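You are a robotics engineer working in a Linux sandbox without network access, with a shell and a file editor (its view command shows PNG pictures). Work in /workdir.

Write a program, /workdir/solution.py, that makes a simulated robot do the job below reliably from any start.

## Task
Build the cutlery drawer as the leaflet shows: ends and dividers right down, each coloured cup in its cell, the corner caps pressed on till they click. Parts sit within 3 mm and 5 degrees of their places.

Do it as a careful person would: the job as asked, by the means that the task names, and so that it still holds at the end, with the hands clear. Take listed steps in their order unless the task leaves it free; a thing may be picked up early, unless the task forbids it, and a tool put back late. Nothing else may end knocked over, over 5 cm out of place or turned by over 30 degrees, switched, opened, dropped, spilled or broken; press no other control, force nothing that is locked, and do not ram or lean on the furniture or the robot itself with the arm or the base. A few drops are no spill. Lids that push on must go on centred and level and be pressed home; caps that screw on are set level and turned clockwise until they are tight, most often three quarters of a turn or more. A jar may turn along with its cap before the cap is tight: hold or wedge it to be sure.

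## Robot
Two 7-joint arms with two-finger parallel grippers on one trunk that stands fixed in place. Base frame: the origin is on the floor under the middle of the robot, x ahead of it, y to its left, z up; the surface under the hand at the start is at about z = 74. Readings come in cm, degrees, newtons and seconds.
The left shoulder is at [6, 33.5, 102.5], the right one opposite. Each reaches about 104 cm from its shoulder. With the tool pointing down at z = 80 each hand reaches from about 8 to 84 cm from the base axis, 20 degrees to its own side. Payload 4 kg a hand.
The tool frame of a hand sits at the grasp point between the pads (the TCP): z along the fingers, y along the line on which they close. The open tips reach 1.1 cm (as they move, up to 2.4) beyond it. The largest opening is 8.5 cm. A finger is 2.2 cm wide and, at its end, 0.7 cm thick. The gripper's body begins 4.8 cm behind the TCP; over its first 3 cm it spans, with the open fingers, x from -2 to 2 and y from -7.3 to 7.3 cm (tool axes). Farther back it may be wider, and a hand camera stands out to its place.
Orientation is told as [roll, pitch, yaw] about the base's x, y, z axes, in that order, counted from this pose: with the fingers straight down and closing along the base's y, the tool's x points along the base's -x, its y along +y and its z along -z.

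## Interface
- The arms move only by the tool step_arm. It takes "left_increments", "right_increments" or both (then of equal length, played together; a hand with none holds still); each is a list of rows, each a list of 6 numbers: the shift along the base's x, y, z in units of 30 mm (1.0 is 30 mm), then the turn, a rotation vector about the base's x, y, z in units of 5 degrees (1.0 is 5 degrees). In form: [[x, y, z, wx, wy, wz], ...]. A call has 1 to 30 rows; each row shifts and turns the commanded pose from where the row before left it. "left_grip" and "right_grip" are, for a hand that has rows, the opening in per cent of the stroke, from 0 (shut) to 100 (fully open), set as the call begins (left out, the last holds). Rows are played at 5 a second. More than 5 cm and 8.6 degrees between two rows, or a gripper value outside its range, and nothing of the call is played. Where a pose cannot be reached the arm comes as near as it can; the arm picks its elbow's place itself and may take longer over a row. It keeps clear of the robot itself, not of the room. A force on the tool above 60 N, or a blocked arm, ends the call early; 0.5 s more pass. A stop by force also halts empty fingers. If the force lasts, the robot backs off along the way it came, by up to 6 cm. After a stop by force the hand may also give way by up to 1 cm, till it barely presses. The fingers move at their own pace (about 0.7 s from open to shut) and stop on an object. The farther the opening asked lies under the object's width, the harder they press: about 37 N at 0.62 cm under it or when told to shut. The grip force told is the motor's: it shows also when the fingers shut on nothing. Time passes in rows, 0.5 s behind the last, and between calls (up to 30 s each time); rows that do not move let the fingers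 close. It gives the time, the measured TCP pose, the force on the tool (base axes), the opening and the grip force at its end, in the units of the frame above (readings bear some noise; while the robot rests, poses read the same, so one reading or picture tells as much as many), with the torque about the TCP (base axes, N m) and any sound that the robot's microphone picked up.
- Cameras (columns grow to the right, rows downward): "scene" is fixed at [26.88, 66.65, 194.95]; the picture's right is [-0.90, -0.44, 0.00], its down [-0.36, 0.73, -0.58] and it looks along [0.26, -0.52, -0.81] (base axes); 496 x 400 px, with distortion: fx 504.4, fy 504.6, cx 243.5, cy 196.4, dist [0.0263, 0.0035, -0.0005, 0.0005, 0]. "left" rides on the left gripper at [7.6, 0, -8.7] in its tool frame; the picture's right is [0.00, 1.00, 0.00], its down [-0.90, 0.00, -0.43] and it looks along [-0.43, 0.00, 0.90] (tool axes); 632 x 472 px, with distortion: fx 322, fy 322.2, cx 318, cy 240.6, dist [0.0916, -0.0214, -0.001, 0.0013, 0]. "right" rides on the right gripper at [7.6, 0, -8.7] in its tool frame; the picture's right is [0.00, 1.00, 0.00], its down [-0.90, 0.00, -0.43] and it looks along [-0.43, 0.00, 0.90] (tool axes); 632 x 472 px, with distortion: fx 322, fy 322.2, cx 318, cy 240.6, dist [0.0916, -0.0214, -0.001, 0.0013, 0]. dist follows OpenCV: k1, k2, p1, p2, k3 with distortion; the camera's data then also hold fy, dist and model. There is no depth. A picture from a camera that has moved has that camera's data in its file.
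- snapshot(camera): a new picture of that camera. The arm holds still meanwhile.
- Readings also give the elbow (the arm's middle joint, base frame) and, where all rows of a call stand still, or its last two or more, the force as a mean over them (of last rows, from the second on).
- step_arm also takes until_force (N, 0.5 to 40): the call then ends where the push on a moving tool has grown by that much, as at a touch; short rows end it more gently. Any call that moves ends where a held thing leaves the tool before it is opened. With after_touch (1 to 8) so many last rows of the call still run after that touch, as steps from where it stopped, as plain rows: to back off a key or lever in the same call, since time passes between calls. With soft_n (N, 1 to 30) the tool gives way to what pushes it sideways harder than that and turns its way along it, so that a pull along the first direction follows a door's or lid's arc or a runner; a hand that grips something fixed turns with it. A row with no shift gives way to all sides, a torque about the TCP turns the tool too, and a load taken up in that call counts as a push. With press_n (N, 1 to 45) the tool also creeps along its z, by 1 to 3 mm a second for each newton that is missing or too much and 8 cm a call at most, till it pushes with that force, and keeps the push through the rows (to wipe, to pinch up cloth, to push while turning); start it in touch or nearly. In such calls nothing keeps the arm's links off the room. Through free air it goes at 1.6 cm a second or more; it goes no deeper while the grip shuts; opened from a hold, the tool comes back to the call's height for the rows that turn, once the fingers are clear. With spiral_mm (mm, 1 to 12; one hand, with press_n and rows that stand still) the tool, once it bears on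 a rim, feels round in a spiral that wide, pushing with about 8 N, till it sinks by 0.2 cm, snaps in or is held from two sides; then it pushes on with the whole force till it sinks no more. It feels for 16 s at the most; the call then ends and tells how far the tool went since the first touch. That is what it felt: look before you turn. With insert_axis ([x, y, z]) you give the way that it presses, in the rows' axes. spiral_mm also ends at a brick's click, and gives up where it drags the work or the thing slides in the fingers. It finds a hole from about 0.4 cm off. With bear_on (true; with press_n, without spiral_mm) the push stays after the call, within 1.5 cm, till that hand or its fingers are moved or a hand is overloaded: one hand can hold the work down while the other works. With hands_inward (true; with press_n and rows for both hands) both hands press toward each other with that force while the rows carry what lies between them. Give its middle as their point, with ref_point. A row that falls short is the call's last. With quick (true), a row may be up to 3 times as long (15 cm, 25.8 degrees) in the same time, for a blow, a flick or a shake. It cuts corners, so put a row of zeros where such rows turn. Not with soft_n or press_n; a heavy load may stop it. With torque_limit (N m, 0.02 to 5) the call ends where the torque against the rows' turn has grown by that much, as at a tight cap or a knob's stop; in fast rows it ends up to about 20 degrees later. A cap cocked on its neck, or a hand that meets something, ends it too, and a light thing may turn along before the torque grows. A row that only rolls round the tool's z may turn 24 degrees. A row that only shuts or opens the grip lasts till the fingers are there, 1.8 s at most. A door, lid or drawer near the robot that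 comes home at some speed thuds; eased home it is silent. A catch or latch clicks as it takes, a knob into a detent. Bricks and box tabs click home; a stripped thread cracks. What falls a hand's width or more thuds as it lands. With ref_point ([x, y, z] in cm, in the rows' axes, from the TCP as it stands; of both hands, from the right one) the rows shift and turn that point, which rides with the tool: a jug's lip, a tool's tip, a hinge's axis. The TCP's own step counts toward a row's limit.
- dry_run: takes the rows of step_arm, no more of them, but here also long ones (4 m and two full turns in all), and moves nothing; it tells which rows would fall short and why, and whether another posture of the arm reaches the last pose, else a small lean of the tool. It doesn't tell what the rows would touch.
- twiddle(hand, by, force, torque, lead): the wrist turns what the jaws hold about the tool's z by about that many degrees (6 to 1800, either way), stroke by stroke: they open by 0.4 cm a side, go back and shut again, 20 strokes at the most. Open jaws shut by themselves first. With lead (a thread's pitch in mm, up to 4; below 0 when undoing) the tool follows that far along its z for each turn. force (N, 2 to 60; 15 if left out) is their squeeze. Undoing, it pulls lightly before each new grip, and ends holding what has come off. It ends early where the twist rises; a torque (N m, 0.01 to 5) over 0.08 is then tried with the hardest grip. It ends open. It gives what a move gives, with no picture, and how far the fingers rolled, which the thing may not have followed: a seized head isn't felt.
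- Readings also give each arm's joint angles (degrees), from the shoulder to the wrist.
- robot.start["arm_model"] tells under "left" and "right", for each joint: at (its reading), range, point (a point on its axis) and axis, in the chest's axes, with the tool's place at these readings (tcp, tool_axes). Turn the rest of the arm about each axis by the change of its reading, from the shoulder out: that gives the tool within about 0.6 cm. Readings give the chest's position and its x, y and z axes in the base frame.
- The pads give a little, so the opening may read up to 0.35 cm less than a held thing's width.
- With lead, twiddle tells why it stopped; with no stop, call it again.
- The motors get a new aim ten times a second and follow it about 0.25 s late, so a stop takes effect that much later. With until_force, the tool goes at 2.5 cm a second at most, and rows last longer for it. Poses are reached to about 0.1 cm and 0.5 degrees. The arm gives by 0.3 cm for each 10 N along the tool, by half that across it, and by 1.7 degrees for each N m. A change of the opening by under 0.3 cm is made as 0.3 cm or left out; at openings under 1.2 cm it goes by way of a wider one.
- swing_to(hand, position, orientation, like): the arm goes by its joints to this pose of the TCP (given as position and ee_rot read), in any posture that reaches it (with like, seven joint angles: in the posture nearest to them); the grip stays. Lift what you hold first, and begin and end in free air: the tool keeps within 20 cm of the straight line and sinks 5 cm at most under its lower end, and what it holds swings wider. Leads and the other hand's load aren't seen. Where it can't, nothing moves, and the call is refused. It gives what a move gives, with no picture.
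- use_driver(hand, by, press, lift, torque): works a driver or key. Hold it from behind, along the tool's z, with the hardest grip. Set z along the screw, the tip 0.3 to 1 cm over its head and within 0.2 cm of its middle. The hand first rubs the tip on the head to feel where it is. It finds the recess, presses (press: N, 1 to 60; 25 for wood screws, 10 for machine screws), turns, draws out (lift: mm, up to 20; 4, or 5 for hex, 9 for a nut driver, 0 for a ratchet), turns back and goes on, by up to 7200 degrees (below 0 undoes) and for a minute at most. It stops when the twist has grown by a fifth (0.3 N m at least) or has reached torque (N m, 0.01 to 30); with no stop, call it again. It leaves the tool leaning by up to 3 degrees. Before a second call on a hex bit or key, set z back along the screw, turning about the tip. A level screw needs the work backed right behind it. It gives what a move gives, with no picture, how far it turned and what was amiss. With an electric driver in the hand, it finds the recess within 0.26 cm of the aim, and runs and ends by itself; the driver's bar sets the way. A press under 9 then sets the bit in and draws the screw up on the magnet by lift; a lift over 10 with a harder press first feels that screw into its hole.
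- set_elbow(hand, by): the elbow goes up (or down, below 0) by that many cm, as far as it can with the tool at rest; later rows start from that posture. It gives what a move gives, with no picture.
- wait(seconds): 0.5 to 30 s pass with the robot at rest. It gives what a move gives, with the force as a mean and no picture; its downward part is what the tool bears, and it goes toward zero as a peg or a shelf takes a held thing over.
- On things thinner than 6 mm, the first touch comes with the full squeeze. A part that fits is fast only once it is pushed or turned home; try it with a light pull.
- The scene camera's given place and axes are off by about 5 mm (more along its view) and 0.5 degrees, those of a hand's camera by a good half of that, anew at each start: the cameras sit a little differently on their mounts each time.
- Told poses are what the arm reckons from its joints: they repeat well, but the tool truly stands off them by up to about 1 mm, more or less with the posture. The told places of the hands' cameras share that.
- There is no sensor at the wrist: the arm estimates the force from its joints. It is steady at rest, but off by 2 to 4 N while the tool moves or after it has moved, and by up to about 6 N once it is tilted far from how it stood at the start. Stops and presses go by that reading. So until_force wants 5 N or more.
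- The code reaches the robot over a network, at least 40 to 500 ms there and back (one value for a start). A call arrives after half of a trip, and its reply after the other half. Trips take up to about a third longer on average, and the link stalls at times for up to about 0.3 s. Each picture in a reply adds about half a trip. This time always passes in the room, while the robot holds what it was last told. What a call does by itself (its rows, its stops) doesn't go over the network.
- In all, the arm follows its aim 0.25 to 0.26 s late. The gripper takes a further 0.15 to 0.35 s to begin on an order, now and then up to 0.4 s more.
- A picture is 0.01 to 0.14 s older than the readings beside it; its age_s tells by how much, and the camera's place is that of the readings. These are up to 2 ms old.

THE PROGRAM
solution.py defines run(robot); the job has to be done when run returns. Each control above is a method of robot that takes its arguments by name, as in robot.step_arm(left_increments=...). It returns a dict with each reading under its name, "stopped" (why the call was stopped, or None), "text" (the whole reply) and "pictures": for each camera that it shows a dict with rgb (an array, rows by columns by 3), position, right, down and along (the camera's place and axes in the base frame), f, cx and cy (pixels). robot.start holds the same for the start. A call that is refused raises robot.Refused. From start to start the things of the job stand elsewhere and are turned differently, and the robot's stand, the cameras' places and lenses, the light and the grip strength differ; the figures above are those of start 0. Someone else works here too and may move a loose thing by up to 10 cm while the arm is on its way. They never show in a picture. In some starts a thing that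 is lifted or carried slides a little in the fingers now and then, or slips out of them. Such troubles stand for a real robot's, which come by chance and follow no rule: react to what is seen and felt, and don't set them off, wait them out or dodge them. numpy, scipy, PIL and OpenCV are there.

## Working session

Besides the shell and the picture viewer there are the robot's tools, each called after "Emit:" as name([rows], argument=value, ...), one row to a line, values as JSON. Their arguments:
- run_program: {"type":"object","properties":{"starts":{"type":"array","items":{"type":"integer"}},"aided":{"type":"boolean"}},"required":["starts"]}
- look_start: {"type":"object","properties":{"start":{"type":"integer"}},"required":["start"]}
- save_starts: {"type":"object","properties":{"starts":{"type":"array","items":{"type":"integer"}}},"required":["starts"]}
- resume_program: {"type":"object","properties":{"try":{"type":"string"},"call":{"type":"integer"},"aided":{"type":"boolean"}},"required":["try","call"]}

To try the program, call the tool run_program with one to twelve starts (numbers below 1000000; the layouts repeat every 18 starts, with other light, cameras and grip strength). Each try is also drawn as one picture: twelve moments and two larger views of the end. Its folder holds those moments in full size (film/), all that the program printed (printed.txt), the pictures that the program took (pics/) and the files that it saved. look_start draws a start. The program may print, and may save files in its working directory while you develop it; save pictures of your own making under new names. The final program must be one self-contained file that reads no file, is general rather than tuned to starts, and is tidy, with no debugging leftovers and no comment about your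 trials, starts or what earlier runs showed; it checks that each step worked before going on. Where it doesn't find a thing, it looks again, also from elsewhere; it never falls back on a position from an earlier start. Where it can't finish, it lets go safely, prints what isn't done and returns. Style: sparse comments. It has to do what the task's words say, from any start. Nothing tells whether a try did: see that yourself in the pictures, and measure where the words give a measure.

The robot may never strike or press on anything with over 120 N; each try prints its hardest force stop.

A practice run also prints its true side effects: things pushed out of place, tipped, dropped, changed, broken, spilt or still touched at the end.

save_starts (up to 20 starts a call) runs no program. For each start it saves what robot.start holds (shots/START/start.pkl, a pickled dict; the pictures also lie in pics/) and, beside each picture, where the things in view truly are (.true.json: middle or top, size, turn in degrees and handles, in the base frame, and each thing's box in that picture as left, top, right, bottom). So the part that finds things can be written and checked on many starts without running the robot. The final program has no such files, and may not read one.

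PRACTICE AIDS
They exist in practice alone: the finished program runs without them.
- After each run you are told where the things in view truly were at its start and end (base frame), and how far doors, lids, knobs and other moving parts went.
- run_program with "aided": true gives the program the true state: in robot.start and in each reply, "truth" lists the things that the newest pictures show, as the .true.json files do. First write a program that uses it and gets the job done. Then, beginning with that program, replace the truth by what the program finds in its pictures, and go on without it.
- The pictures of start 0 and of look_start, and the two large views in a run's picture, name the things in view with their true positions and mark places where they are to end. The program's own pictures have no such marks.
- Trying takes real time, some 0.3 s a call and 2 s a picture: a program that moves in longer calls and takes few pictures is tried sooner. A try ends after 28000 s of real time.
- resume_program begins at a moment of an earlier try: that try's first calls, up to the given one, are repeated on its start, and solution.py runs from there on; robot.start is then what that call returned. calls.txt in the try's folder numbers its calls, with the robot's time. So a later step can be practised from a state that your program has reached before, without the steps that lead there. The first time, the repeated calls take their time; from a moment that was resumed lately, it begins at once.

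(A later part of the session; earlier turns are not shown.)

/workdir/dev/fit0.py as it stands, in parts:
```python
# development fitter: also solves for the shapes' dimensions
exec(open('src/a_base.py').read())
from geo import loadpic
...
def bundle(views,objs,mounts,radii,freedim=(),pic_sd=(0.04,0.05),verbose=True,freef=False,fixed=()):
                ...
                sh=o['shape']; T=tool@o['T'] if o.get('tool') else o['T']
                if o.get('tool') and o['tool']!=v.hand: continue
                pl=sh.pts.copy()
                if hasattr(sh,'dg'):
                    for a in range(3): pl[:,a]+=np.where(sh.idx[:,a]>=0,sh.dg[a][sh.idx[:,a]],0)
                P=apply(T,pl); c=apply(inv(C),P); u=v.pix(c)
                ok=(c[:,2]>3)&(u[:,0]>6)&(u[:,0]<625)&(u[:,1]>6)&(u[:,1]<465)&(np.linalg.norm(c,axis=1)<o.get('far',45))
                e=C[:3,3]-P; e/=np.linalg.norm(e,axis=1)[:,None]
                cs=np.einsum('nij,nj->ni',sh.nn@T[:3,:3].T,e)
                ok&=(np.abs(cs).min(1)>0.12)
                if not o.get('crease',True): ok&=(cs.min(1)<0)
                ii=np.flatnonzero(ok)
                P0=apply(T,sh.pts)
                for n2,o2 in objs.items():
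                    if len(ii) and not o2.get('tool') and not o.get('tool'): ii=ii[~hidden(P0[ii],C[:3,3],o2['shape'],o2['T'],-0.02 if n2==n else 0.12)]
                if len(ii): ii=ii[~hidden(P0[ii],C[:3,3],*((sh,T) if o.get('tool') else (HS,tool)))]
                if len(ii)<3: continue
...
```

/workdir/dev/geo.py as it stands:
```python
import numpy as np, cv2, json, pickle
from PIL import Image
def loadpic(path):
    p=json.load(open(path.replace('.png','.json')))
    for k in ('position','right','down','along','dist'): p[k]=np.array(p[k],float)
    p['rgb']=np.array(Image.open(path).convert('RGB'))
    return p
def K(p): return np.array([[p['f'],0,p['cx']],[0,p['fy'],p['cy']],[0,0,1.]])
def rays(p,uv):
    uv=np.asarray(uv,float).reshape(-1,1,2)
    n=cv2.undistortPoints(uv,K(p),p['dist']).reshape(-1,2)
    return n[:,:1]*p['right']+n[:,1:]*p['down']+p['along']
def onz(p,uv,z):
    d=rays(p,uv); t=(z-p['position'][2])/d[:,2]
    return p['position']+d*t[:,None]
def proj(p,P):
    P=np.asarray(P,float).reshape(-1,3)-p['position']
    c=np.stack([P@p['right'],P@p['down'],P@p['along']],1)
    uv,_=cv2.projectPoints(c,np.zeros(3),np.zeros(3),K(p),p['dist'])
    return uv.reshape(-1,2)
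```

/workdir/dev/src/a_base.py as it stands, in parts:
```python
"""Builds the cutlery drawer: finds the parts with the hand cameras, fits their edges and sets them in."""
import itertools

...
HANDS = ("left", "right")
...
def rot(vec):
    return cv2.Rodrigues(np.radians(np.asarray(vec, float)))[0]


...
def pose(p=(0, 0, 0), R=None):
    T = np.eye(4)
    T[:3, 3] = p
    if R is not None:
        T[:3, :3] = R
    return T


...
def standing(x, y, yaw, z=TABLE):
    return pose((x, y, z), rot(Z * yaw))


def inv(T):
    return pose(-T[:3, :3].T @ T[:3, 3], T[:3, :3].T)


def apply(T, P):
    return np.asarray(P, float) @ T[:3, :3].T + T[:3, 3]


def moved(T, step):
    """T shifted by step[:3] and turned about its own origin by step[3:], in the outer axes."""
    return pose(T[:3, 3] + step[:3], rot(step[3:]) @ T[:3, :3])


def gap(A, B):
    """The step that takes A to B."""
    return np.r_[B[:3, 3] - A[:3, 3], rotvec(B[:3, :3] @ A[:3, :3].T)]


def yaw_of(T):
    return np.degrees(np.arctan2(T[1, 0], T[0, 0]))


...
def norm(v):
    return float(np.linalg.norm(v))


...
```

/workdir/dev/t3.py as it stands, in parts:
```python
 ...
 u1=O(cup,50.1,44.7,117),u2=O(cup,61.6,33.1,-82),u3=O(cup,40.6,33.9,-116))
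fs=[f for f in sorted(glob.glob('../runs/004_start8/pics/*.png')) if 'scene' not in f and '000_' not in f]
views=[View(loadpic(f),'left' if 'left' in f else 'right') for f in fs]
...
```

View /workdir/pics/z.png

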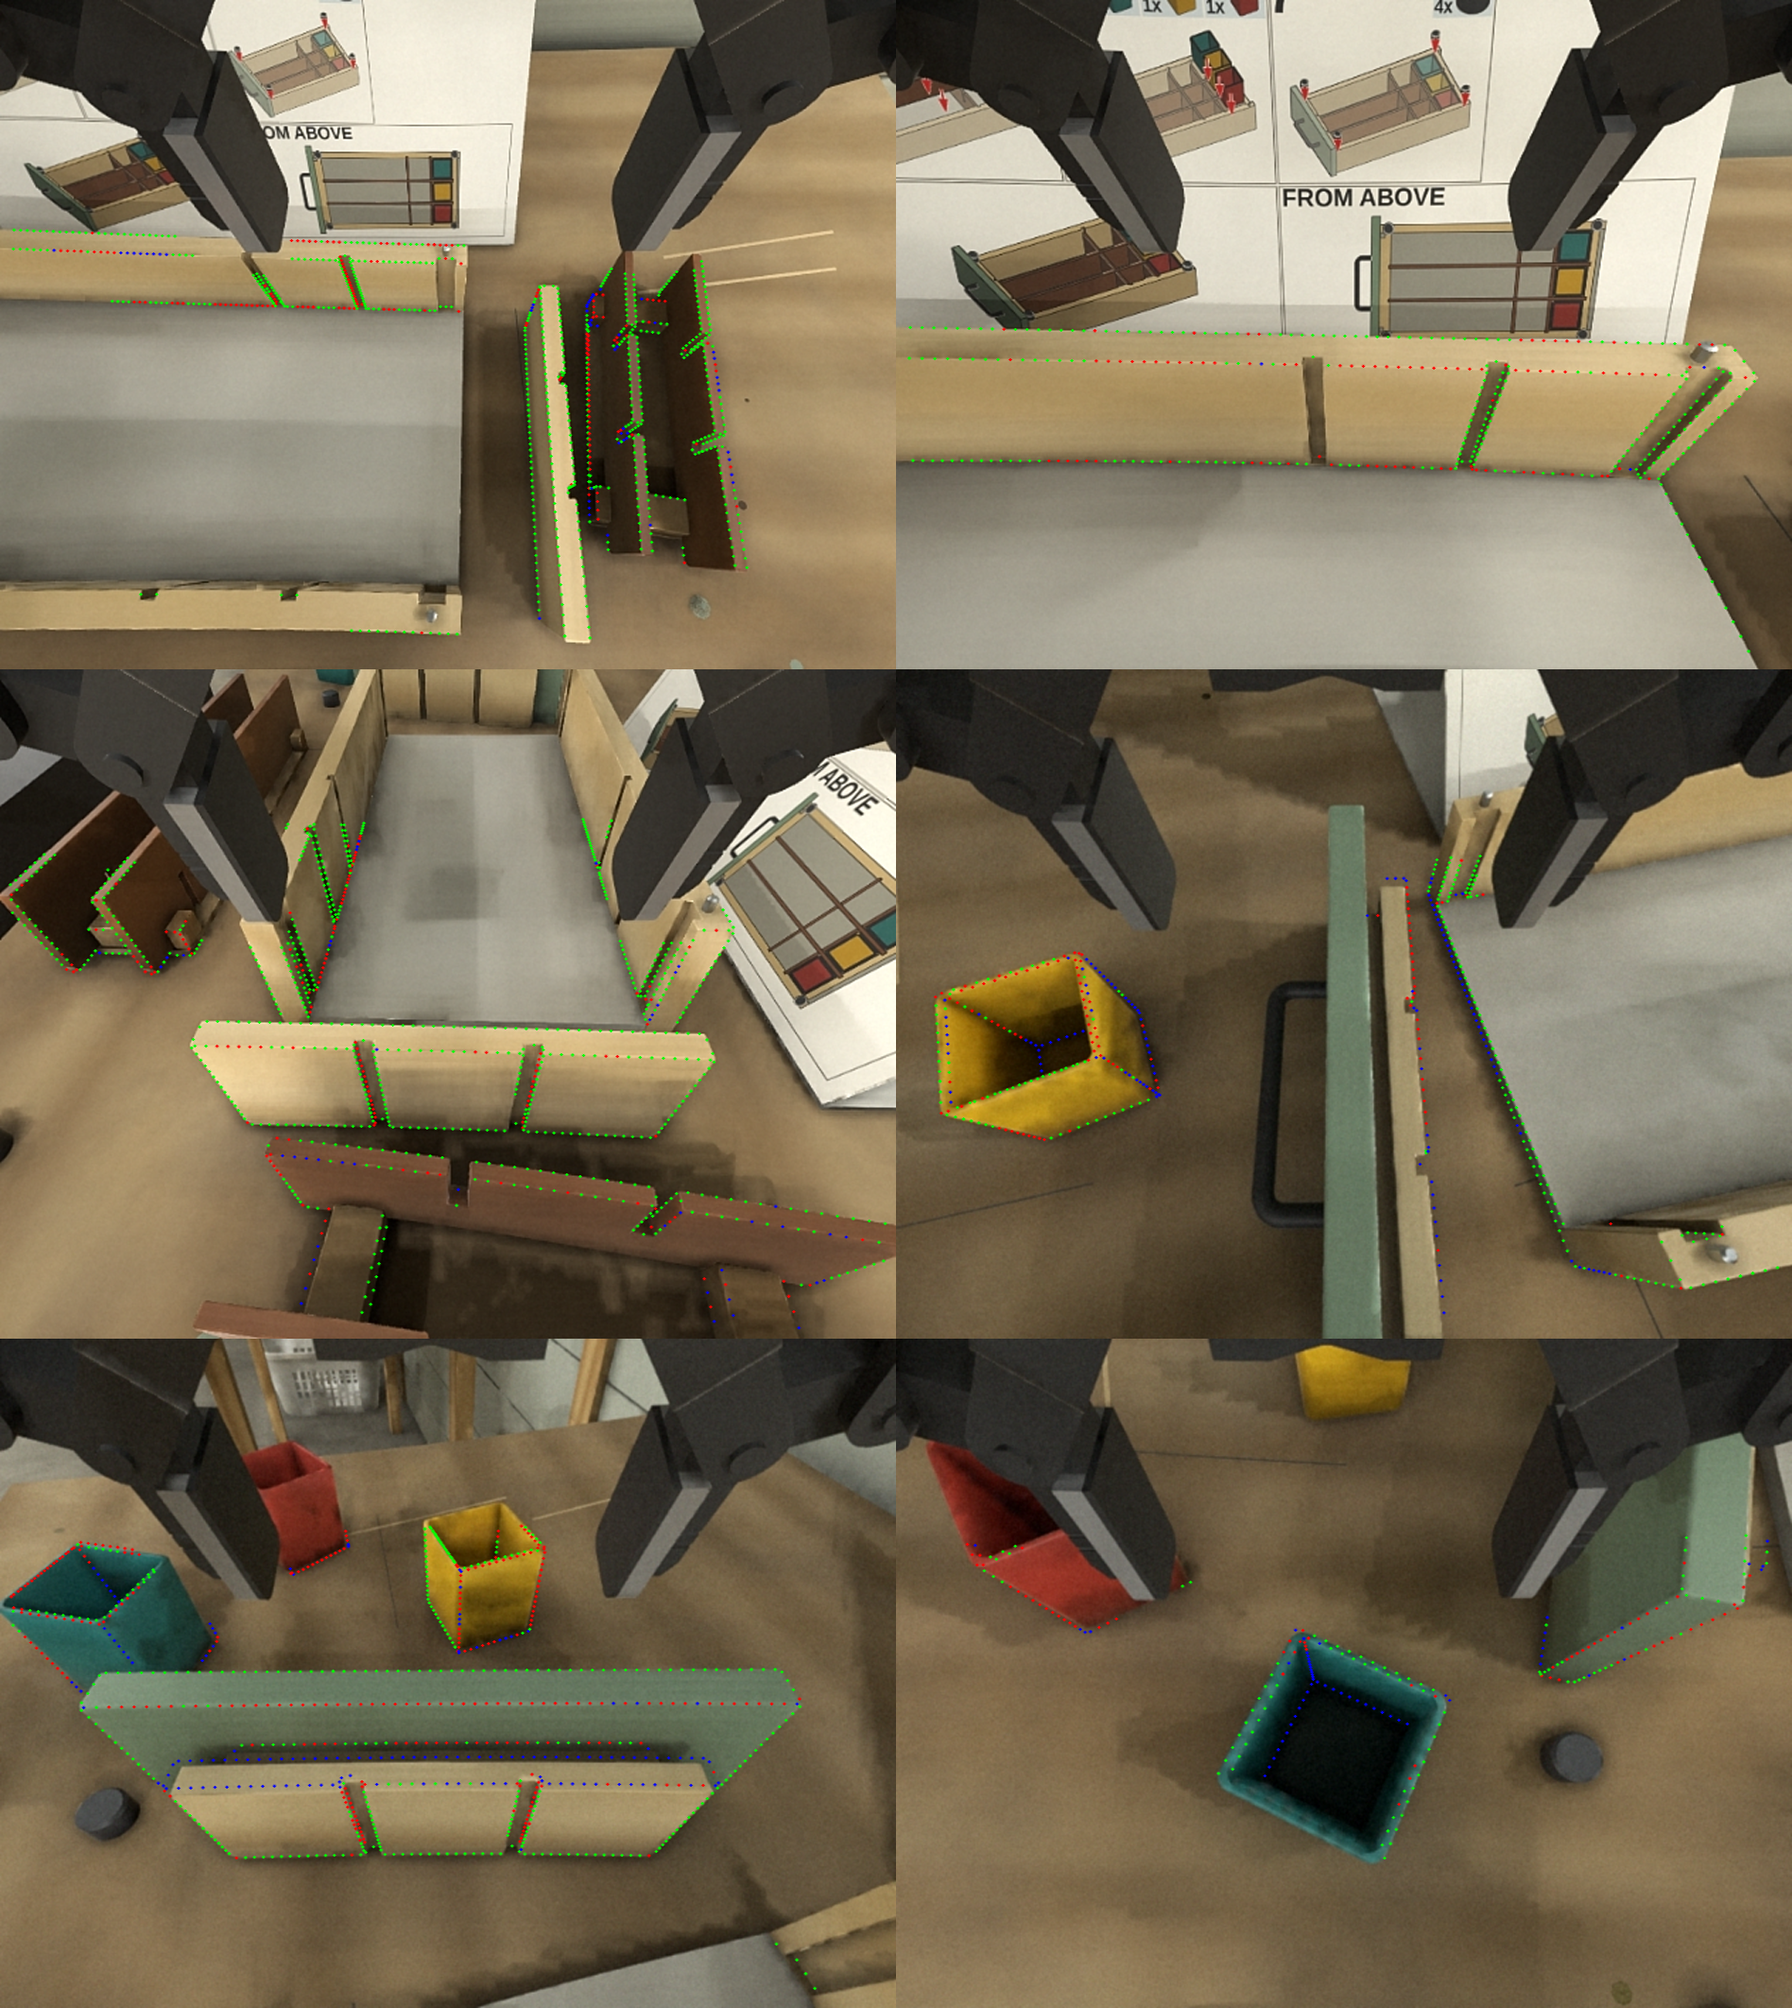

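```bash
cd /workdir/dev && cat > src/b_shapes.py <<'EOF'
# ---------------------------------------------------------------- shapes (cm; z up from the foot)

class Shape:
    """Boxes that fill a thing, and points along its edges with the normals of the two faces that meet there."""

    def __init__(self, boxes, edges=()):
        self.boxes = np.array(boxes, float).reshape(-1, 3, 2)
        self.lo, self.hi = self.boxes[:, :, 0].min(0), self.boxes[:, :, 1].max(0)
        self.edges = list(edges)
        if self.edges:
            self.points, self.dirs, self.normals, self.radii, self.weights = map(np.array, zip(*self.edges))
        skin = []
        for box in self.boxes:
            axes = [np.linspace(a, b, int((b - a) / 0.9) + 2) for a, b in box]
            grid = np.stack(np.meshgrid(*axes), -1).reshape(-1, 3)
            skin.append(grid[((grid == box[:, 0]) | (grid == box[:, 1])).any(1)])
        self.skin = np.vstack(skin)

    def distance(self, points):
        d = np.maximum(self.boxes[:, :, 0] - points[:, None], points[:, None] - self.boxes[:, :, 1])
        return (np.linalg.norm(np.maximum(d, 0), axis=2) + np.minimum(d.max(2), 0)).min(1)

    def hides(self, points, eye, pad):
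        d = eye - points
        d = np.where(np.abs(d) < 1e-9, 1e-9, d)[:, None]
        a = (self.boxes[:, :, 0] - pad - points[:, None]) / d
        b = (self.boxes[:, :, 1] + pad - points[:, None]) / d
        enter, leave = np.minimum(a, b).max(2), np.maximum(a, b).min(2)
        return ((leave > np.maximum(enter, 0)) & (enter < 1)).any(1)


def edge(a, b, n1, n2, radius=0.0, weight=1.0, step=0.4):
    a, b = np.array(a, float), np.array(b, float)
    count = max(1, int(norm(b - a) / step))
    return [(a + (b - a) * (i + 0.5) / count, (b - a) / norm(b - a), (n1, n2), radius, weight) for i in range(count)]


def carved(adds, cuts=(), bevel=0.07, edges=(), boxes=()):
    """The shape of some boxes less others."""
    adds, cuts = [np.reshape(np.array(b, float), (-1, 3, 2)) for b in (adds, cuts)]
    ticks = [np.unique(np.round(np.r_[adds[:, a], cuts[:, a]], 4)) for a in range(3)]
    full = np.zeros([len(t) + 1 for t in ticks], int)
    for value, group in ((1, adds), (0, cuts)):
        for box in group:
            full[tuple(slice(*(np.searchsorted(ticks[a], box[a] - 1e-3) + 1)) for a in range(3))] = value
    edges, boxes = list(edges), list(boxes)
    for a, b, c in ((0, 1, 2), (1, 2, 0), (2, 0, 1)):
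        A, B, C = np.eye(3)[[a, b, c]]
        for j, k in itertools.product(range(len(ticks[b])), range(len(ticks[c]))):
            at = 0
            for cells, run in itertools.groupby(map(tuple, full.transpose(a, b, c)[:, j:j + 2, k:k + 2].reshape(-1, 4))):
                length = len(list(run))
                if sum(cells) % 2:
                    convex = sum(cells) == 1
                    odd = cells.index(int(convex))
                    sign = 1 if convex else -1
                    base = B * ticks[b][j] + C * ticks[c][k]
                    edges += edge(base + A * ticks[a][at - 1], base + A * ticks[a][at + length - 1],
                                  B * sign * (1 - odd // 2 * 2), C * sign * (1 - odd % 2 * 2),
                                  bevel * convex, 1.0 if convex else 0.3)
                at += length
    left = full.copy()
    for low in np.argwhere(full):
        if left[tuple(low)]:
            high = low + 1
            for a in (0, 2, 1):
                while full[tuple(map(slice, low, high + np.eye(3, dtype=int)[a]))].all():
                    high[a] += 1
            left[tuple(map(slice, low, high))] = 0
            boxes.append([(ticks[a][low[a] - 1], ticks[a][high[a] - 1]) for a in range(3)])
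    return Shape([np.reshape(b, (3, 2)) for b in boxes], edges)


def both_x(x0, x1, *rest):
    return [(x0, x1, *rest), (-x1, -x0, *rest)]


def both_y(x0, x1, y0, y1, z0, z1):
    return [(x0, x1, y0, y1, z0, z1), (x0, x1, -y1, -y0, z0, z1)]


def ring(centre, radius, up, bevel, count=24, weight=1.0):
    outs = [rot(Z * 360 * i / count) @ X for i in range(count)]
    return [(np.add(centre, out * radius), np.cross(Z, out), (out, Z * up), bevel, weight) for out in outs]


def post(x, y, z0, z1, radius, step=0.15):
    """The two outlines of an upright cylinder: one normal of zero marks them."""
    return sum((edge((x, y, z0), (x, y, z1), Z * side, Z * 0, radius, 1.0, step) for side in (1, -1)), [])


def discs(radius, z0, z1):
    return [(-radius * np.cos(a), radius * np.cos(a), -radius * np.sin(a), radius * np.sin(a), z0, z1)
            for a in np.radians((15, 35, 55, 75))]


def cup_shape(top=2.8, foot=2.6, height=6.6, wall=0.25, corner=0.45, lip=0.1):
    edges, boxes = [], []
    for k in range(4):
        R = rot(Z * 90 * k)
        u, v = R @ X, R @ Y
        for half, z, normals, weight in ((top, height, (u, Z), 1.0), (top - wall, height, (-u, Z), 0.4),
                                         (foot, 0.0, (u, -Z), 0.5)):
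            edges += edge(u * half - v * 2.1 + Z * z, u * half + v * 2.1 + Z * z, *normals, lip, weight, 0.3)
        edges += edge((u + v) * foot + Z * 0.2, (u + v) * top + Z * (height - 0.1), u, v, corner, 0.7)
    for z0, z1 in ((0, 2.2), (2.2, 4.4), (4.4, height)):
        half = foot + (top - foot) * z0 / height - 0.05
        boxes += both_x(half - wall + 0.12, half, 0.2 - half, half - 0.2, z0, z1)
        boxes += both_y(0.2 - half, half - 0.2, half - wall + 0.12, half, z0, z1)
    return Shape(boxes + [(-2.4, 2.4, -2.4, 2.4, 0, 0.3)], edges)


def cap_shape(radius=1.05, height=1.3, lip=0.2):
    return Shape(discs(radius - 0.12, 0, height - 0.1), ring((0, 0, height), radius, 1, lip)
                 + ring((0, 0, 0), radius, -1, 0.03, weight=0.5) + post(0, 0, 0.1, height - 0.25, radius))


def stand_shape(half):
    return carved([(-half, half, -3.6, 3.6, 0, 0.5)] + both_x(half - 2, half, -3.6, 3.6, 0, 2),
                  both_y(-half, half, 1.9, 2.6, 0.5, 2))


def pad_shape(inner=4.26, grey=4.40, outer=5.0, half=1.1, tip=1.1, root=-2.6):
    edges = []
    for s in (1, -1):
        for x, y, n1, n2 in ((-half, inner, -X, -Y * s), (half, grey, X, X), (half, outer, X, X)):
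            edges += edge((x, y * s, root + 0.3), (x, y * s, tip - 0.6), n1, n2, step=0.12)
        edges += edge((half, (grey + 0.05) * s, tip), (half, (outer - 0.05) * s, tip), X, Z, step=0.06)
        edges += edge((half, (grey + 0.05) * s, root), (half, (outer - 0.05) * s, root), X, X, step=0.06)
        edges += edge((-half + 0.5, inner * s, tip), (half - 0.5, inner * s, tip), -Y * s, Z, step=0.15)
    return Shape([(0, 0.01, 0, 0.01, 0, 0.01)], edges)


FLOOR, RIM, GROOVE = 0.8, 7.5, 0.72
CROSS_AT, END_AT, LONG_AT = (5.5, 11.9), 18.6, 3.2
PIN_X, PIN_Y, PIN_TOP = 18.6, 10.25, 8.2
SLOTS = [(x - GROOVE / 2, x + GROOVE / 2) for x in CROSS_AT]
PANEL_GROOVES = both_y(0.2, 0.6, LONG_AT - GROOVE / 2, LONG_AT + GROOVE / 2, 0, 6.7)
PANEL = (-0.6, 0.6, -9.65, 9.65, 0, 6.7)
SHAPES = {
    "shell": carved(both_y(-20, 20, 9.3, 10.8, 0, RIM) + [(-20, 20, -9.3, 9.3, 0, FLOOR)],
                    [box for x0, x1 in SLOTS + [(17.94, 19.26), (-19.26, -17.94)]
                     for box in both_y(x0, x1, 9.3, 9.71, FLOOR, RIM)]),
    "back": carved([PANEL], PANEL_GROOVES),
    "front": carved([PANEL, (-1.5, -0.6, -8, 8, 0, 6.0), (-3.1, -1.5, -12.3, 12.3, 0, 9.2)], PANEL_GROOVES,
                    boxes=[(-6.4, -5.5, -5.3, 5.3, 4.1, 5.1)] + both_y(-5.5, -3.1, 4.3, 5.3, 4.1, 5.1)),
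    "cross": carved([(-9.65, 9.65, -0.3, 0.3, 0, 5.5)],
                    both_x(LONG_AT - GROOVE / 2, LONG_AT + GROOVE / 2, -0.3, 0.3, 2.7, 5.5)),
    "long": carved([(-18.35, 18.35, -0.3, 0.3, 0, 5.5)], [(x0, x1, -0.3, 0.3, 0, 2.8) for x0, x1 in SLOTS]),
    "cup": cup_shape(),
    "cap": cap_shape(),
    "long stand": stand_shape(16.2),
    "short stand": stand_shape(8.2),
    "leaflet": carved([(-21, 21, -0.3, 0, 0, 29.7)], bevel=0.0),
    "pads": pad_shape(),
}


def tip_reach(width):
    """How far the fingertips stand out beyond the TCP."""
    return np.sqrt(5.75 ** 2 - (width / 2 - 0.57) ** 2) - 3.3


@functools.lru_cache(None)
def hand_shape(width, camera=True):
    y, z = width / 2, tip_reach(width)
    boxes = (both_y(-1.1, 1.1, y, y + 0.8, z - 3.75, z) + both_y(-0.8, 0.8, y + 0.8, y + 1.4, z - 3, z - 0.5)
             + both_y(-1.4, 1.4, y + 0.5, y + 2.4, z - 5.2, z - 3) + both_y(-2, 2, y, y + 3.3, -8.5, z - 4.2)
             + [(-2, 2, -y - 0.1, y + 0.1, -8.5, -5.2), (-3, 3, -6.4, 6.4, -10, -6.4), (-4, 4, -4, 4, -14, -8.5),
                (-4.6, 4.6, -4.6, 4.6, -34, -14)])
    return Shape(boxes + [(4, 10.5, -2.6, 2.6, -12.5, -7.6), (4, 8, -4.6, 4.6, -18, -13.5)] * camera)


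EOF
sed -i 's/^import itertools/import functools\nimport itertools/' src/a_base.py
cat > src/c_fit.py <<'EOF'
# ---------------------------------------------------------------- edge fitting

MOUNT = pose((7.626, 0, -8.617), rot(Z * 90) @ rot(X * -25.5))
ON_TABLE = (1.0, 1.0, 0.02, 0.05, 0.05, 4.0)


class Thing:
    """A shape with a pose; `loose` says how far a fit may move it, in its own axes."""

    def __init__(self, name, kind, T, loose=ON_TABLE):
        self.name, self.kind, self.T, self.loose = name, kind, T, loose
        self.shape = SHAPES[kind]
        self.match, self.seen, self.spread = 0.0, 0, np.full(6, np.inf)


class Camera:
    """What a hand camera's mount is off by, and how far its edges bleed into the dark (px)."""

    def __init__(self):
        self.error = np.zeros(7)


class View:
    def __init__(self, picture, camera, width):
        self.picture, self.camera, self.width = picture, camera, width
        self.image = picture["rgb"].astype(np.float32)
        axes = Rotation.from_matrix(np.stack([picture[k] for k in ("right", "down", "along")], 1)).as_matrix()
        self.tool = pose(picture["position"], axes) @ inv(MOUNT)
        self.error = np.zeros(6)
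        self.sway = (0.03, 0.04)
        self.blockers = []

    @property
    def eye(self):
        return moved(self.tool, self.error) @ moved(MOUNT, self.camera.error[:6])

    def pixels(self, local):
        p = self.picture
        depth = np.maximum(local[..., 2], 0.5)
        x, y = local[..., 0] / depth, local[..., 1] / depth
        r2 = np.minimum(x * x + y * y, 2.0)
        k1, k2, p1, p2, k3 = p["dist"]
        scale = 1 + r2 * (k1 + r2 * (k2 + r2 * k3))
        return np.stack([p["f"] * (x * scale + 2 * p1 * x * y + p2 * (r2 + 2 * x * x)) + p["cx"],
                         p["fy"] * (y * scale + 2 * p2 * x * y + p1 * (r2 + 2 * y * y)) + p["cy"]], -1)

    def project(self, points, border=5):
        local = apply(inv(self.eye), points)
        uv = self.pixels(local)
        size = np.array(self.image.shape[1::-1])
        return uv, (local[..., 2] > 3) & (uv > border).all(-1) & (uv < size - 1 - border).all(-1)

    def visible(self, points, things, own=None):
        eye = self.eye[:3, 3]
        keep = np.flatnonzero(self.project(points)[1])
        solids = [(t.shape, t.T, -0.03 if t is own else 0.1) for t in things] + self.blockers
        solids.append((hand_shape(round(self.width, 1), False), moved(self.tool, self.error), 0.06))
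        for shape, T, pad in solids:
            back = inv(T)
            keep = keep[~shape.hides(apply(back, points[keep]), apply(back, eye), pad)]
        return keep

    def edge_offsets(self, uv, normals, reach):
        """Distance along each normal to the strongest edge nearby, its strength and its sign."""
        steps = np.arange(-reach - 1.5, reach + 1.51, 0.5)
        along = np.stack([-normals[:, 1], normals[:, 0]], 1)
        profile = 0
        for aside in (-1.2, 0, 1.2):
            at = ((uv + along * aside)[:, None] + normals[:, None] * steps[:, None]).astype(np.float32)
            profile = profile + cv2.remap(self.image, at, None, cv2.INTER_CUBIC, borderMode=cv2.BORDER_REPLICATE) / 3
        slope = (profile[:, 4:] + profile[:, 3:-1] - profile[:, 1:-3] - profile[:, :-4]) / 2
        g = np.linalg.norm(slope, axis=2)
        peaks = (g[:, 1:-1] >= g[:, :-2]) & (g[:, 1:-1] > g[:, 2:])
        score = peaks * g[:, 1:-1] * np.exp(-(steps[3:-3] / reach) ** 2)
        row, best = np.arange(len(uv)), score.argmax(1) + 1
        a, b, c = g[row, best - 1], g[row, best], g[row, best + 1]
        offset = steps[best + 2] + np.clip(0.25 * (a - c) / np.minimum(a - 2 * b + c, -1e-6), -0.5, 0.5)
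        strength = b * (score.max(1) > 0) * 140 / (60 + profile[row, best + 2].mean(1))
        return offset, strength, np.sign(slope[row, best].sum(1))


def outline(view, thing, T, things):
    """The edge points of a thing that a view should show, with their directions and weights."""
    shape = thing.shape
    points, dirs = apply(T, shape.points), shape.dirs @ T[:3, :3].T
    normals = shape.normals @ T[:3, :3].T
    sight = view.eye[:3, 3] - points
    sight /= np.linalg.norm(sight, axis=1, keepdims=True)
    facing = np.einsum("nij,nj->ni", normals, sight)
    is_post = ~normals[:, 1].any(1)
    out = normals.sum(1)
    side = np.cross(dirs, sight)
    foreshortening = np.linalg.norm(side, axis=1)
    side /= np.maximum(foreshortening, 1e-6)[:, None]
    side *= np.where(np.where(is_post, shape.normals[:, 0, 2], (side * out).sum(1)) < 0, -1, 1)[:, None]
    silhouette = (facing.min(1) < 0) | is_post
    bulge = np.where(silhouette[:, None], side, out * 0.707)
    solid = points + np.where(is_post[:, None], bulge * shape.radii[:, None], 0)
    points = points + (bulge - np.where(is_post[:, None], 0, out)) * shape.radii[:, None]
    weights = shape.weights * np.where(silhouette, np.where(np.abs(facing).min(1) < 0.1, 0.6, 1.0), 0.2)
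    usable = ((facing.max(1) > 0.06) | is_post) & (foreshortening > 0.25) & (silhouette | (facing.min(1) > 0.15))
    if thing.kind == "pads":
        return points, dirs, shape.weights
    keep = np.flatnonzero(usable)
    keep = keep[view.visible(solid[keep], things, thing)]
    return points[keep], dirs[keep], weights[keep]


def edge_terms(view, points, dirs, reach):
    eye = view.eye
    local = apply(inv(eye), points)
    uv = view.pixels(local)
    along = view.pixels(local + 0.01 * dirs @ eye[:3, :3]) - uv
    normals = np.stack([-along[:, 1], along[:, 0]], 1) / np.linalg.norm(along, axis=1, keepdims=True)
    gain = np.stack([((view.pixels(local + 1e-3 * a) - uv) * normals).sum(1) * 1e3 for a in np.eye(3)], 1)
    offset, strength, sign = view.edge_offsets(uv, normals, reach)
    return gain @ eye[:3, :3].T, offset + view.camera.error[6] * sign, strength, sign


def motion_terms(gain, points, T, axes):
    return np.c_[gain @ axes, np.radians(np.cross(points - T[:3, 3], gain)) @ axes]


def fit(views, free, scene=(), reaches=(5, 4, 3, 2, 2), calibrate=False):
    """Moves the free things (and the views a little) till their edges lie on those of the pictures."""
    scene = list(free) + [t for t in scene if t not in free]
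    priors = [t.T for t in free]
    cameras = list(dict.fromkeys(v.camera for v in views)) if calibrate else []
    pads = Thing("pads", "pads", None)
    first_view = 6 * len(free)
    first_camera = first_view + 6 * len(views)
    size = first_camera + 7 * len(cameras)
    for reach in reaches:
        state = np.concatenate([gap(np.eye(4), inv(T0) @ t.T) for t, T0 in zip(free, priors)]
                               + [v.error for v in views] + [c.error for c in cameras])
        stiffness = np.concatenate([t.loose for t in free] + [np.repeat(v.sway, 3) for v in views]
                                   + [np.full(7, 0.3)] * len(cameras)) ** -2.0
        H, b = np.diag(stiffness), -stiffness * state
        tally = np.zeros((len(free), 3))
        for j, view in enumerate(views):
            tool = moved(view.tool, view.error)
            for i, thing in enumerate(list(free) + [pads] * (calibrate and view.width > 8.4)):
                T = tool if thing is pads else thing.T
                points, dirs, weights = outline(view, thing, T, scene)
                if len(points) < 4:
                    continue
                gain, offset, strength, sign = edge_terms(view, points, dirs, reach)
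                w = np.clip((strength - 8) / 25, 0, 1) * weights / (1 + (offset / (0.35 * reach)) ** 2) ** 2 * 2
                terms, slots = [], []
                if thing is not pads:
                    terms += [motion_terms(gain, points, T, T[:3, :3]), -motion_terms(gain, points, tool, np.eye(3))]
                    slots += [6 * i + np.arange(6), first_view + 6 * j + np.arange(6)]
                    strong = weights > 0.45
                    tally[i] += strong.sum(), (strong & (strength > 12) & (np.abs(offset) < 0.9)).sum(), 0
                if calibrate:
                    terms += [-motion_terms(gain, points, view.eye, tool[:3, :3]), -sign[:, None]]
                    slots.append(first_camera + 7 * cameras.index(view.camera) + np.arange(7))
                J, slots = np.hstack(terms), np.concatenate(slots)
                H[np.ix_(slots, slots)] += J.T @ (J * w[:, None])
                b[slots] += J.T @ (w * offset)
        covariance = np.linalg.inv(H)
        step = covariance @ b
        for i, thing in enumerate(free):
            thing.T = thing.T @ moved(np.eye(4), step[6 * i:6 * i + 6])
            thing.seen, thing.match = int(tally[i, 0]), tally[i, 1] / max(tally[i, 0], 1)
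            thing.spread = np.sqrt(np.diag(covariance)[6 * i:6 * i + 6])
        for j, view in enumerate(views):
            view.error = view.error + step[first_view + 6 * j:][:6]
        for k, camera in enumerate(cameras):
            camera.error = camera.error + step[first_camera + 7 * k:][:7]


EOF
cat > dbg.py <<'EOF'
import glob,pickle,os,json,sys,time
from PIL import Image
from geo import loadpic
np.set_printoptions(precision=3,suppress=True,linewidth=170)
def overlay(v,things,scene=None,scale=1.5,pads=False):
    im=cv2.resize(v.picture['rgb'],None,fx=scale,fy=scale,interpolation=cv2.INTER_CUBIC)
    for t in list(things)+[Thing('p','pads',moved(v.tool,v.error))]*pads:
        P,D,W=outline(v,t,t.T,scene or things)
        if len(P)<1: continue
        G,r,g,s=edge_terms(v,P,D,2); u=v.project(P)[0]
        for a,rr,gg,w in zip(u,r,g,W):
            if w<0.25: continue
            col=(0,0,255) if gg<12 else (0,255,0) if abs(rr)<0.7 else (255,0,0)
            cv2.circle(im,tuple(np.round(((a+.5)*scale-.5)*8).astype(int)),7,col,-1,cv2.LINE_AA,3)
    return np.ascontiguousarray(im[::-1,::-1])
def sheet(ims,cols,out='../pics/z.png'):
    ims=list(ims)
    while len(ims)%cols: ims.append(np.zeros_like(ims[0]))
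    Image.fromarray(np.vstack([np.hstack(ims[i:i+cols]) for i in range(0,len(ims),cols)])).save(out)
EOF
cat > t4.py <<'EOF'
for f in ('src/a_base.py','src/b_shapes.py','src/c_fit.py','dbg.py'): exec(open(f).read())
def O(k,x,y,yaw,z=74,**kw): return Thing(k,k,standing(x,y,yaw,z),**kw)
D=(1,1,.05,1,.05,3)
th=[O('shell',57.1,-8,-92),O('back',54.9,-33.35,-92.2),O('front',56.1-2.9*.245,21.1-2.9*.97,-104.3),O('cross',58.4,-38.45,-7.6,74.5,loose=D),O('cross',57.8,-42.9,-7.6,74.5,loose=D),
 O('long',33.3,-5.5,-92.4,74.5,loose=D),O('long',37.8,-5.7,-92.4,74.5,loose=D),O('long stand',35.6,-5.6,-92.4),O('short stand',58.1,-40.7,-7.6),
 O('cup',50.1,44.7,117),O('cup',61.6,33.1,-82),O('cup',40.6,33.9,-116),O('cap',40.4,23.8,0),O('cap',30.2,19.7,0),O('cap',34.1,-34.6,0),O('cap',41.6,-43.6,0)]
fs=[f for f in sorted(glob.glob('../runs/004_start8/pics/*.png')) if 'scene' not in f and '000_' not in f]
cams={h:Camera() for h in HANDS}
cams['left'].error=np.array([-0.079,-0.149,-0.305,-0.128,-0.025,0.476,0.19]); cams['right'].error=np.array([-0.049,0.092,0.178,-0.328,-0.395,0.225,0.106])
views=[View(loadpic(f),cams['left' if 'left' in f else 'right'],8.39) for f in fs]
for v in views: v.sway=(0.02,0.03)
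t0=time.time(); fit(views,th,reaches=(3,3,2,2),calibrate=True); print(time.time()-t0)
def cost(t_list,vs=views,reach=2.5):
    s=0;n=0
    for v in vs:
        for t in t_list:
            T=moved(v.tool,v.error) if t.kind=='pads' else t.T
            P,Dd,W=outline(v,t,T,th)
            if len(P)<1: continue
            G,r,g,_=edge_terms(v,P,Dd,reach); w=W*(g>12); s+=(w*np.exp(-0.5*(r/0.5)**2)).sum(); n+=W.sum()
    return s/n
def tune(fn,par,tl,steps,vs=views,refit=True):
    def ev(p):
        sh=fn(**p)
        for t in tl: t.shape=sh
        return cost(tl,vs)
    for st in steps:
        best=ev(par)
        for k in par:
            for sg in (1,-1):
                while True:
                    q=dict(par); q[k]=round(q[k]+sg*st,3); c=ev(q)
                    if c>best: best=c; par=q
                    else: break
        ev(par)
        if refit: fit(vs,th,reaches=(2.5,2),calibrate=True)
        print(st,'%.3f'%best,par,flush=True)
    return par
def front(g0=-3.1,g1=-1.5,gw=12.3,gh=9.2,gz=0,sw=8,sh=6.0,ph=6.7,bevel=0.07):
    return carved([(-0.6,0.6,-9.65,9.65,0,ph),(g1,-0.6,-sw,sw,0,sh),(g0,g1,-gw,gw,gz,gh)],PANEL_GROOVES,bevel=bevel,boxes=[(-6.4, -5.5, -5.3, 5.3, 4.1, 5.1)] + both_y(-5.5, -3.1, 4.3, 5.3, 4.1, 5.1))
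tune(lambda bevel: carved([PANEL],PANEL_GROOVES,bevel=bevel),dict(bevel=.07),th[1:2],[.03,.015],refit=False)
tune(lambda bevel: carved([(-18.35, 18.35, -0.3, 0.3, 0, 5.5)], [(x0, x1, -0.3, 0.3, 0, 2.8) for x0, x1 in SLOTS],bevel=bevel),dict(bevel=.07),th[5:7],[.03,.015],refit=False)
tune(front,dict(g0=-3.1,g1=-1.5,gw=12.3,gh=9.2,sw=8,sh=6.0,ph=6.7,bevel=0.07),th[2:3],[.1,.03],vs=views[16:])
tune(cup_shape,dict(top=2.8,foot=2.6,wall=0.25,corner=0.45,lip=0.1),th[9:12],[.1,.05,.02],vs=views[16:])
tune(cap_shape,dict(radius=1.05,height=1.3,lip=0.2),th[12:],[.05,.02])
pd=Thing('p','pads',None)
for vs in (views[:16:3],views[16::2]):
    tune(pad_shape,dict(inner=4.26,grey=4.40,outer=5.0,half=1.1,tip=1.1,root=-2.6),[pd],[.06,.03,.01],vs=vs,refit=False)
SHAPES['pads']=pd.shape
for t in th: print(t.name,t.T[:3,3],'%.2f'%yaw_of(t.T),'%.2f'%t.match,t.seen)
for c in cams.values(): print(c.error)
pickle.dump(([t.T for t in th],[v.error for v in views],{h:c.error for h,c in cams.items()}),open('fit8.pkl','wb'))
sheet([overlay(views[i],th,pads=True) for i in (9,19,22,21)],2)
EOF
OMP_NUM_THREADS=1 OPENBLAS_NUM_THREADS=1 timeout 560 python3 t4.py
```

```text
3.702510356903076
0.03 0.807 {'bevel': 0.1}
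0.015 0.810 {'bevel': 0.085}
0.03 0.778 {'bevel': 0.07}
0.015 0.778 {'bevel': 0.07}
0.1 0.701 {'g0': -3.1, 'g1': -1.5, 'gw': 12.3, 'gh': 9.2, 'sw': 8, 'sh': 6.0, 'ph': 6.7, 'bevel': 0.07}
0.03 0.737 {'g0': -3.07, 'g1': -1.5, 'gw': 12.3, 'gh': 9.2, 'sw': 8.03, 'sh': 5.97, 'ph': 6.7, 'bevel': 0.07}
0.1 0.618 {'top': 2.8, 'foot': 2.7, 'wall': 0.25, 'corner': 0.45, 'lip': 0.1}
0.05 0.678 {'top': 2.8, 'foot': 2.7, 'wall': 0.25, 'corner': 0.45, 'lip': 0.1}
0.02 0.712 {'top': 2.8, 'foot': 2.68, 'wall': 0.25, 'corner': 0.41, 'lip': 0.12}
0.05 0.746 {'radius': 1.05, 'height': 1.3, 'lip': 0.2}
0.02 0.754 {'radius': 1.05, 'height': 1.3, 'lip': 0.2}
0.06 0.314 {'inner': 4.26, 'grey': 4.4, 'outer': 5.12, 'half': 1.16, 'tip': 1.16, 'root': -2.66}
0.03 0.371 {'inner': 4.26, 'grey': 4.4, 'outer': 5.21, 'half': 1.16, 'tip': 1.16, 'root': -2.69}
0.01 0.387 {'inner': 4.25, 'grey': 4.39, 'outer': 5.21, 'half': 1.16, 'tip': 1.15, 'root': -2.68}
0.06 0.413 {'inner': 4.32, 'grey': 4.46, 'outer': 4.88, 'half': 1.1, 'tip': 1.16, 'root': -2.66}
0.03 0.417 {'inner': 4.32, 'grey': 4.46, 'outer': 4.88, 'half': 1.1, 'tip': 1.13, 'root': -2.66}
0.01 0.462 {'inner': 4.31, 'grey': 4.46, 'outer': 4.89, 'half': 1.1, 'tip': 1.11, 'root': -2.66}
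shell [57.093 -7.965 74.007] -91.99 0.92 3593
back [ 54.902 -33.408  73.988] -92.98 0.43 1205
front [55.4   18.426 73.95 ] -104.33 0.89 1861
cross [ 58.417 -38.433  74.498] -7.52 0.89 727
cross [ 57.834 -42.891  74.498] -7.57 0.88 527
long [33.324 -5.472 74.498] -92.42 0.89 518
long [37.828 -5.665 74.49 ] -92.43 0.86 666
long stand [35.576 -5.547 74.   ] -92.42 0.84 576
short stand [ 58.141 -40.664  74.027] -7.55 0.55 322
cup [50.133 44.752 74.005] 117.94 0.92 209
cup [61.605 33.173 73.982] -82.03 0.91 336
cup [40.569 33.924 74.038] -115.92 0.95 239
cap [40.389 23.772 73.977] 5.13 0.95 238
cap [30.186 19.711 73.977] -4.83 0.92 75
cap [ 34.104 -34.551  74.   ] 2.59 0.96 159
cap [ 41.591 -43.586  73.984] 2.15 0.94 162
[-0.084 -0.161 -0.262 -0.146 -0.052  0.472  0.151]
[-0.037  0.104  0.166 -0.3   -0.435  0.227  0.056]
```

View /workdir/pics/z.png

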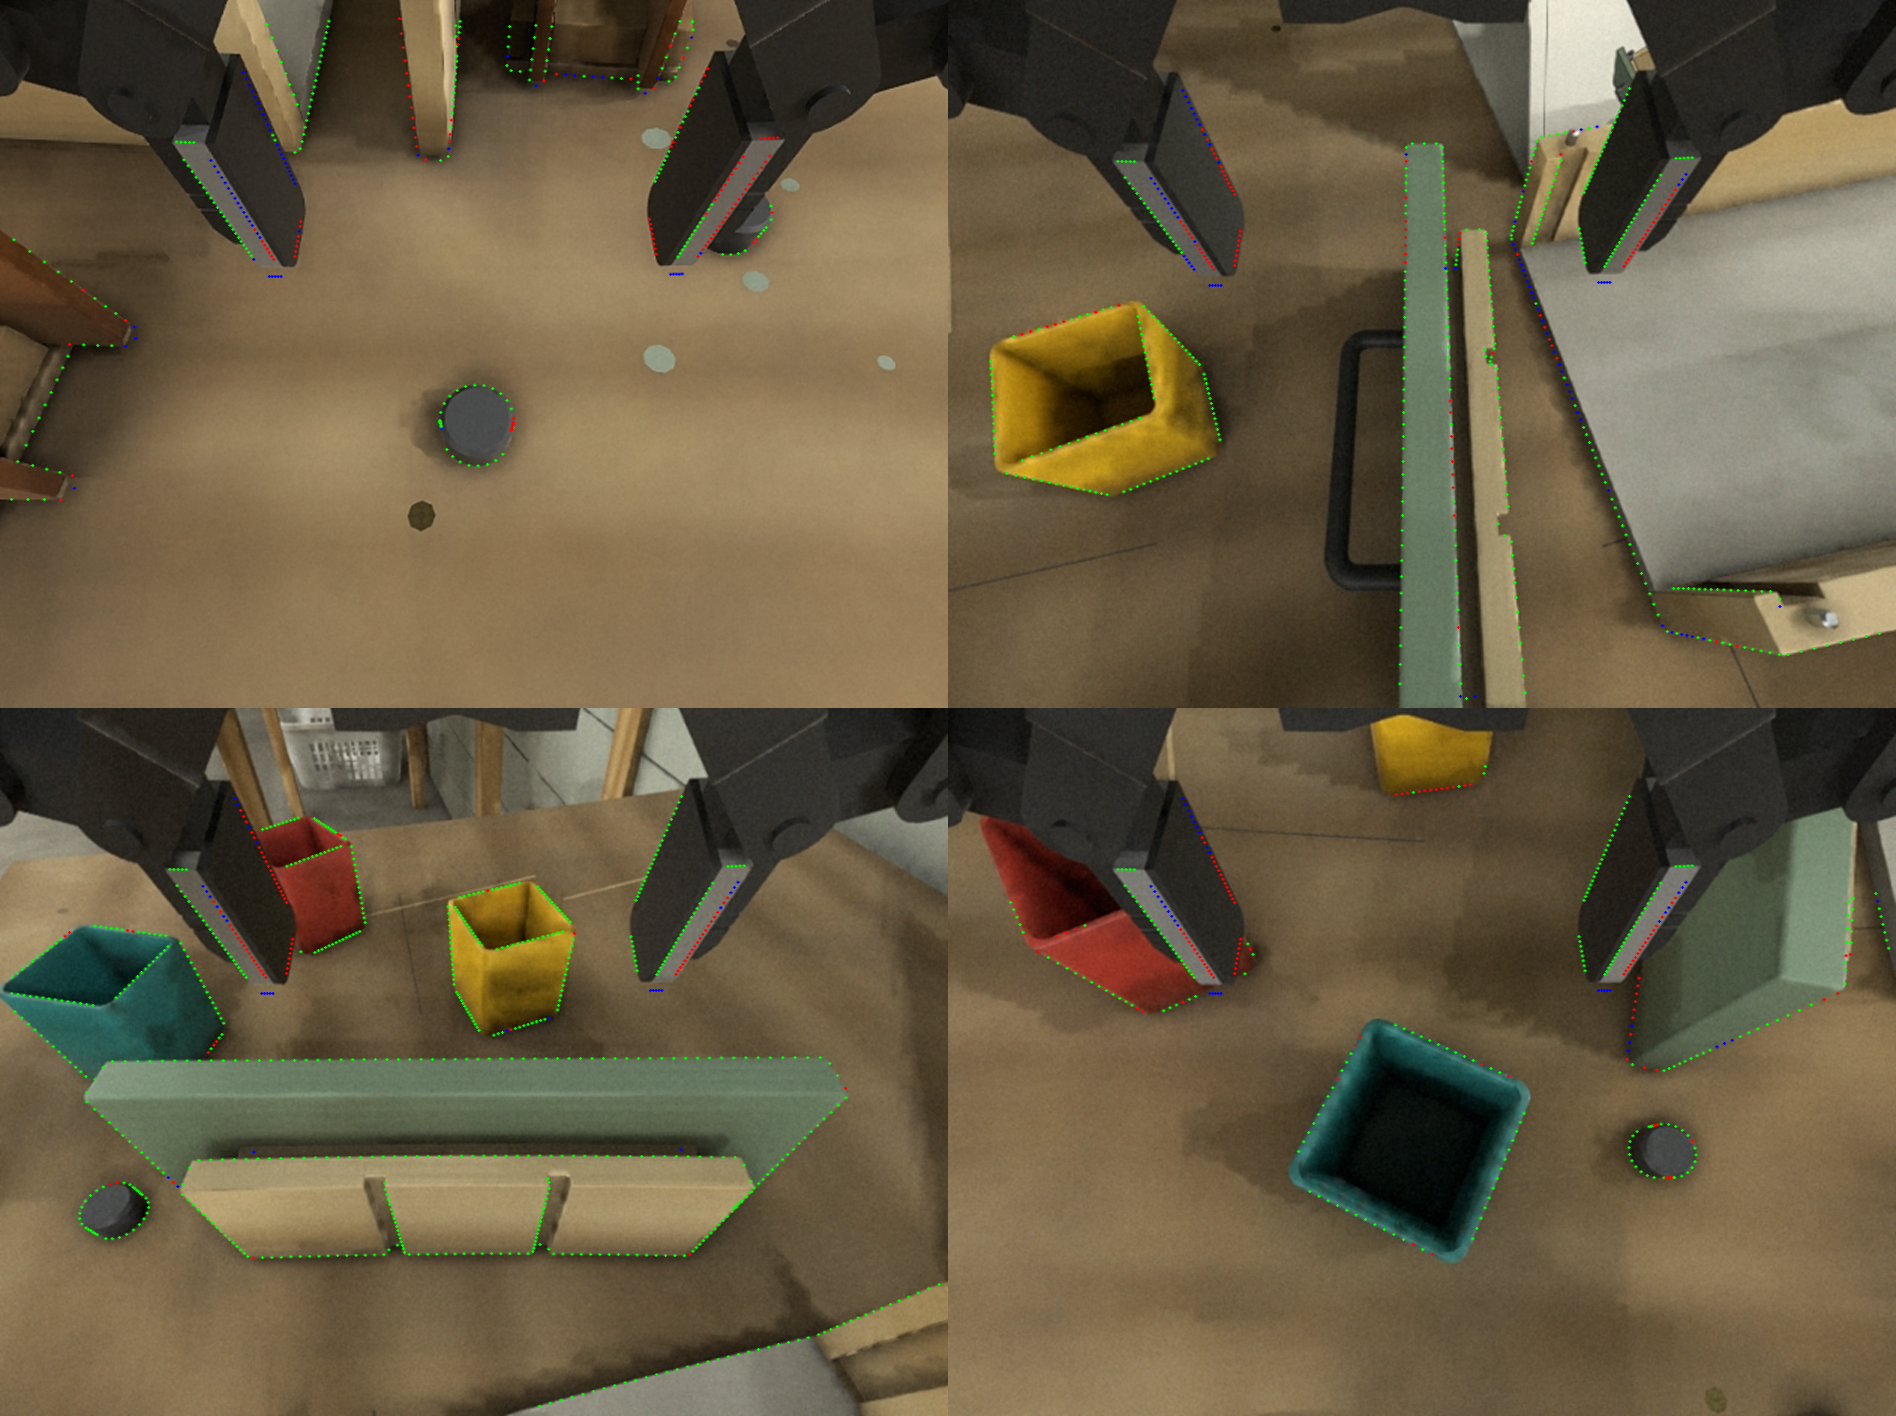

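```bash
cd /workdir/dev && cat > t5.py <<'EOF'
for f in ('src/a_base.py','src/b_shapes.py','src/c_fit.py','dbg.py'): exec(open(f).read())
Ts,ve,ce=pickle.load(open('fit8.pkl','rb'))
fs=[f for f in sorted(glob.glob('../runs/004_start8/pics/*.png')) if 'scene' not in f and '000_' not in f]
cams={h:Camera() for h in HANDS}
for h in HANDS: cams[h].error=ce[h]
views=[View(loadpic(f),cams['left' if 'left' in f else 'right'],8.5) for f in fs]
def rect(vs,fn,a0,a1,b0,b1,res=100):
    v=vs[0]; img=np.mean([k.image for k in vs],0)
    a,b=np.meshgrid(np.arange(a0,a1,1/res),np.arange(b0,b1,1/res))
    uv=v.project(apply(v.tool,fn(a,b)))[0].astype(np.float32)
    im=cv2.remap(img,uv,None,cv2.INTER_CUBIC); im=(255*np.clip(im/200,0,1)**0.7).astype(np.uint8)
    for x in np.arange(np.ceil(a0*2)/2,a1,.5):
        for y in np.arange(np.ceil(b0*2)/2,b1,.5): cv2.circle(im,(int(round((x-a0)*res)),int(round((y-b0)*res))),1,(255,0,0),-1)
        cv2.putText(im,'%g'%x,(int((x-a0)*res)-8,12),0,.4,(255,0,0),1)
    for y in np.arange(np.ceil(b0),b1,1): cv2.putText(im,'%g'%y,(2,int((y-b0)*res)+4),0,.4,(255,0,0),1)
    return im
ims=[]
for vs in (views[:16],views[16:]):
    row=[]
    for s in (1,-1): row.append(rect(vs,lambda a,b:np.stack([a*0+1.1,a*s,b],-1),3.5,7.5,-3.6,1.6))
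    for s in (1,-1): row.append(rect(vs,lambda a,b:np.stack([a,a*0+4.26*s,b],-1),-2,2,-3.6,1.6))
    ims+=row
sheet(ims,4)
EOF
python3 t5.py
```

```text
(no output)
```

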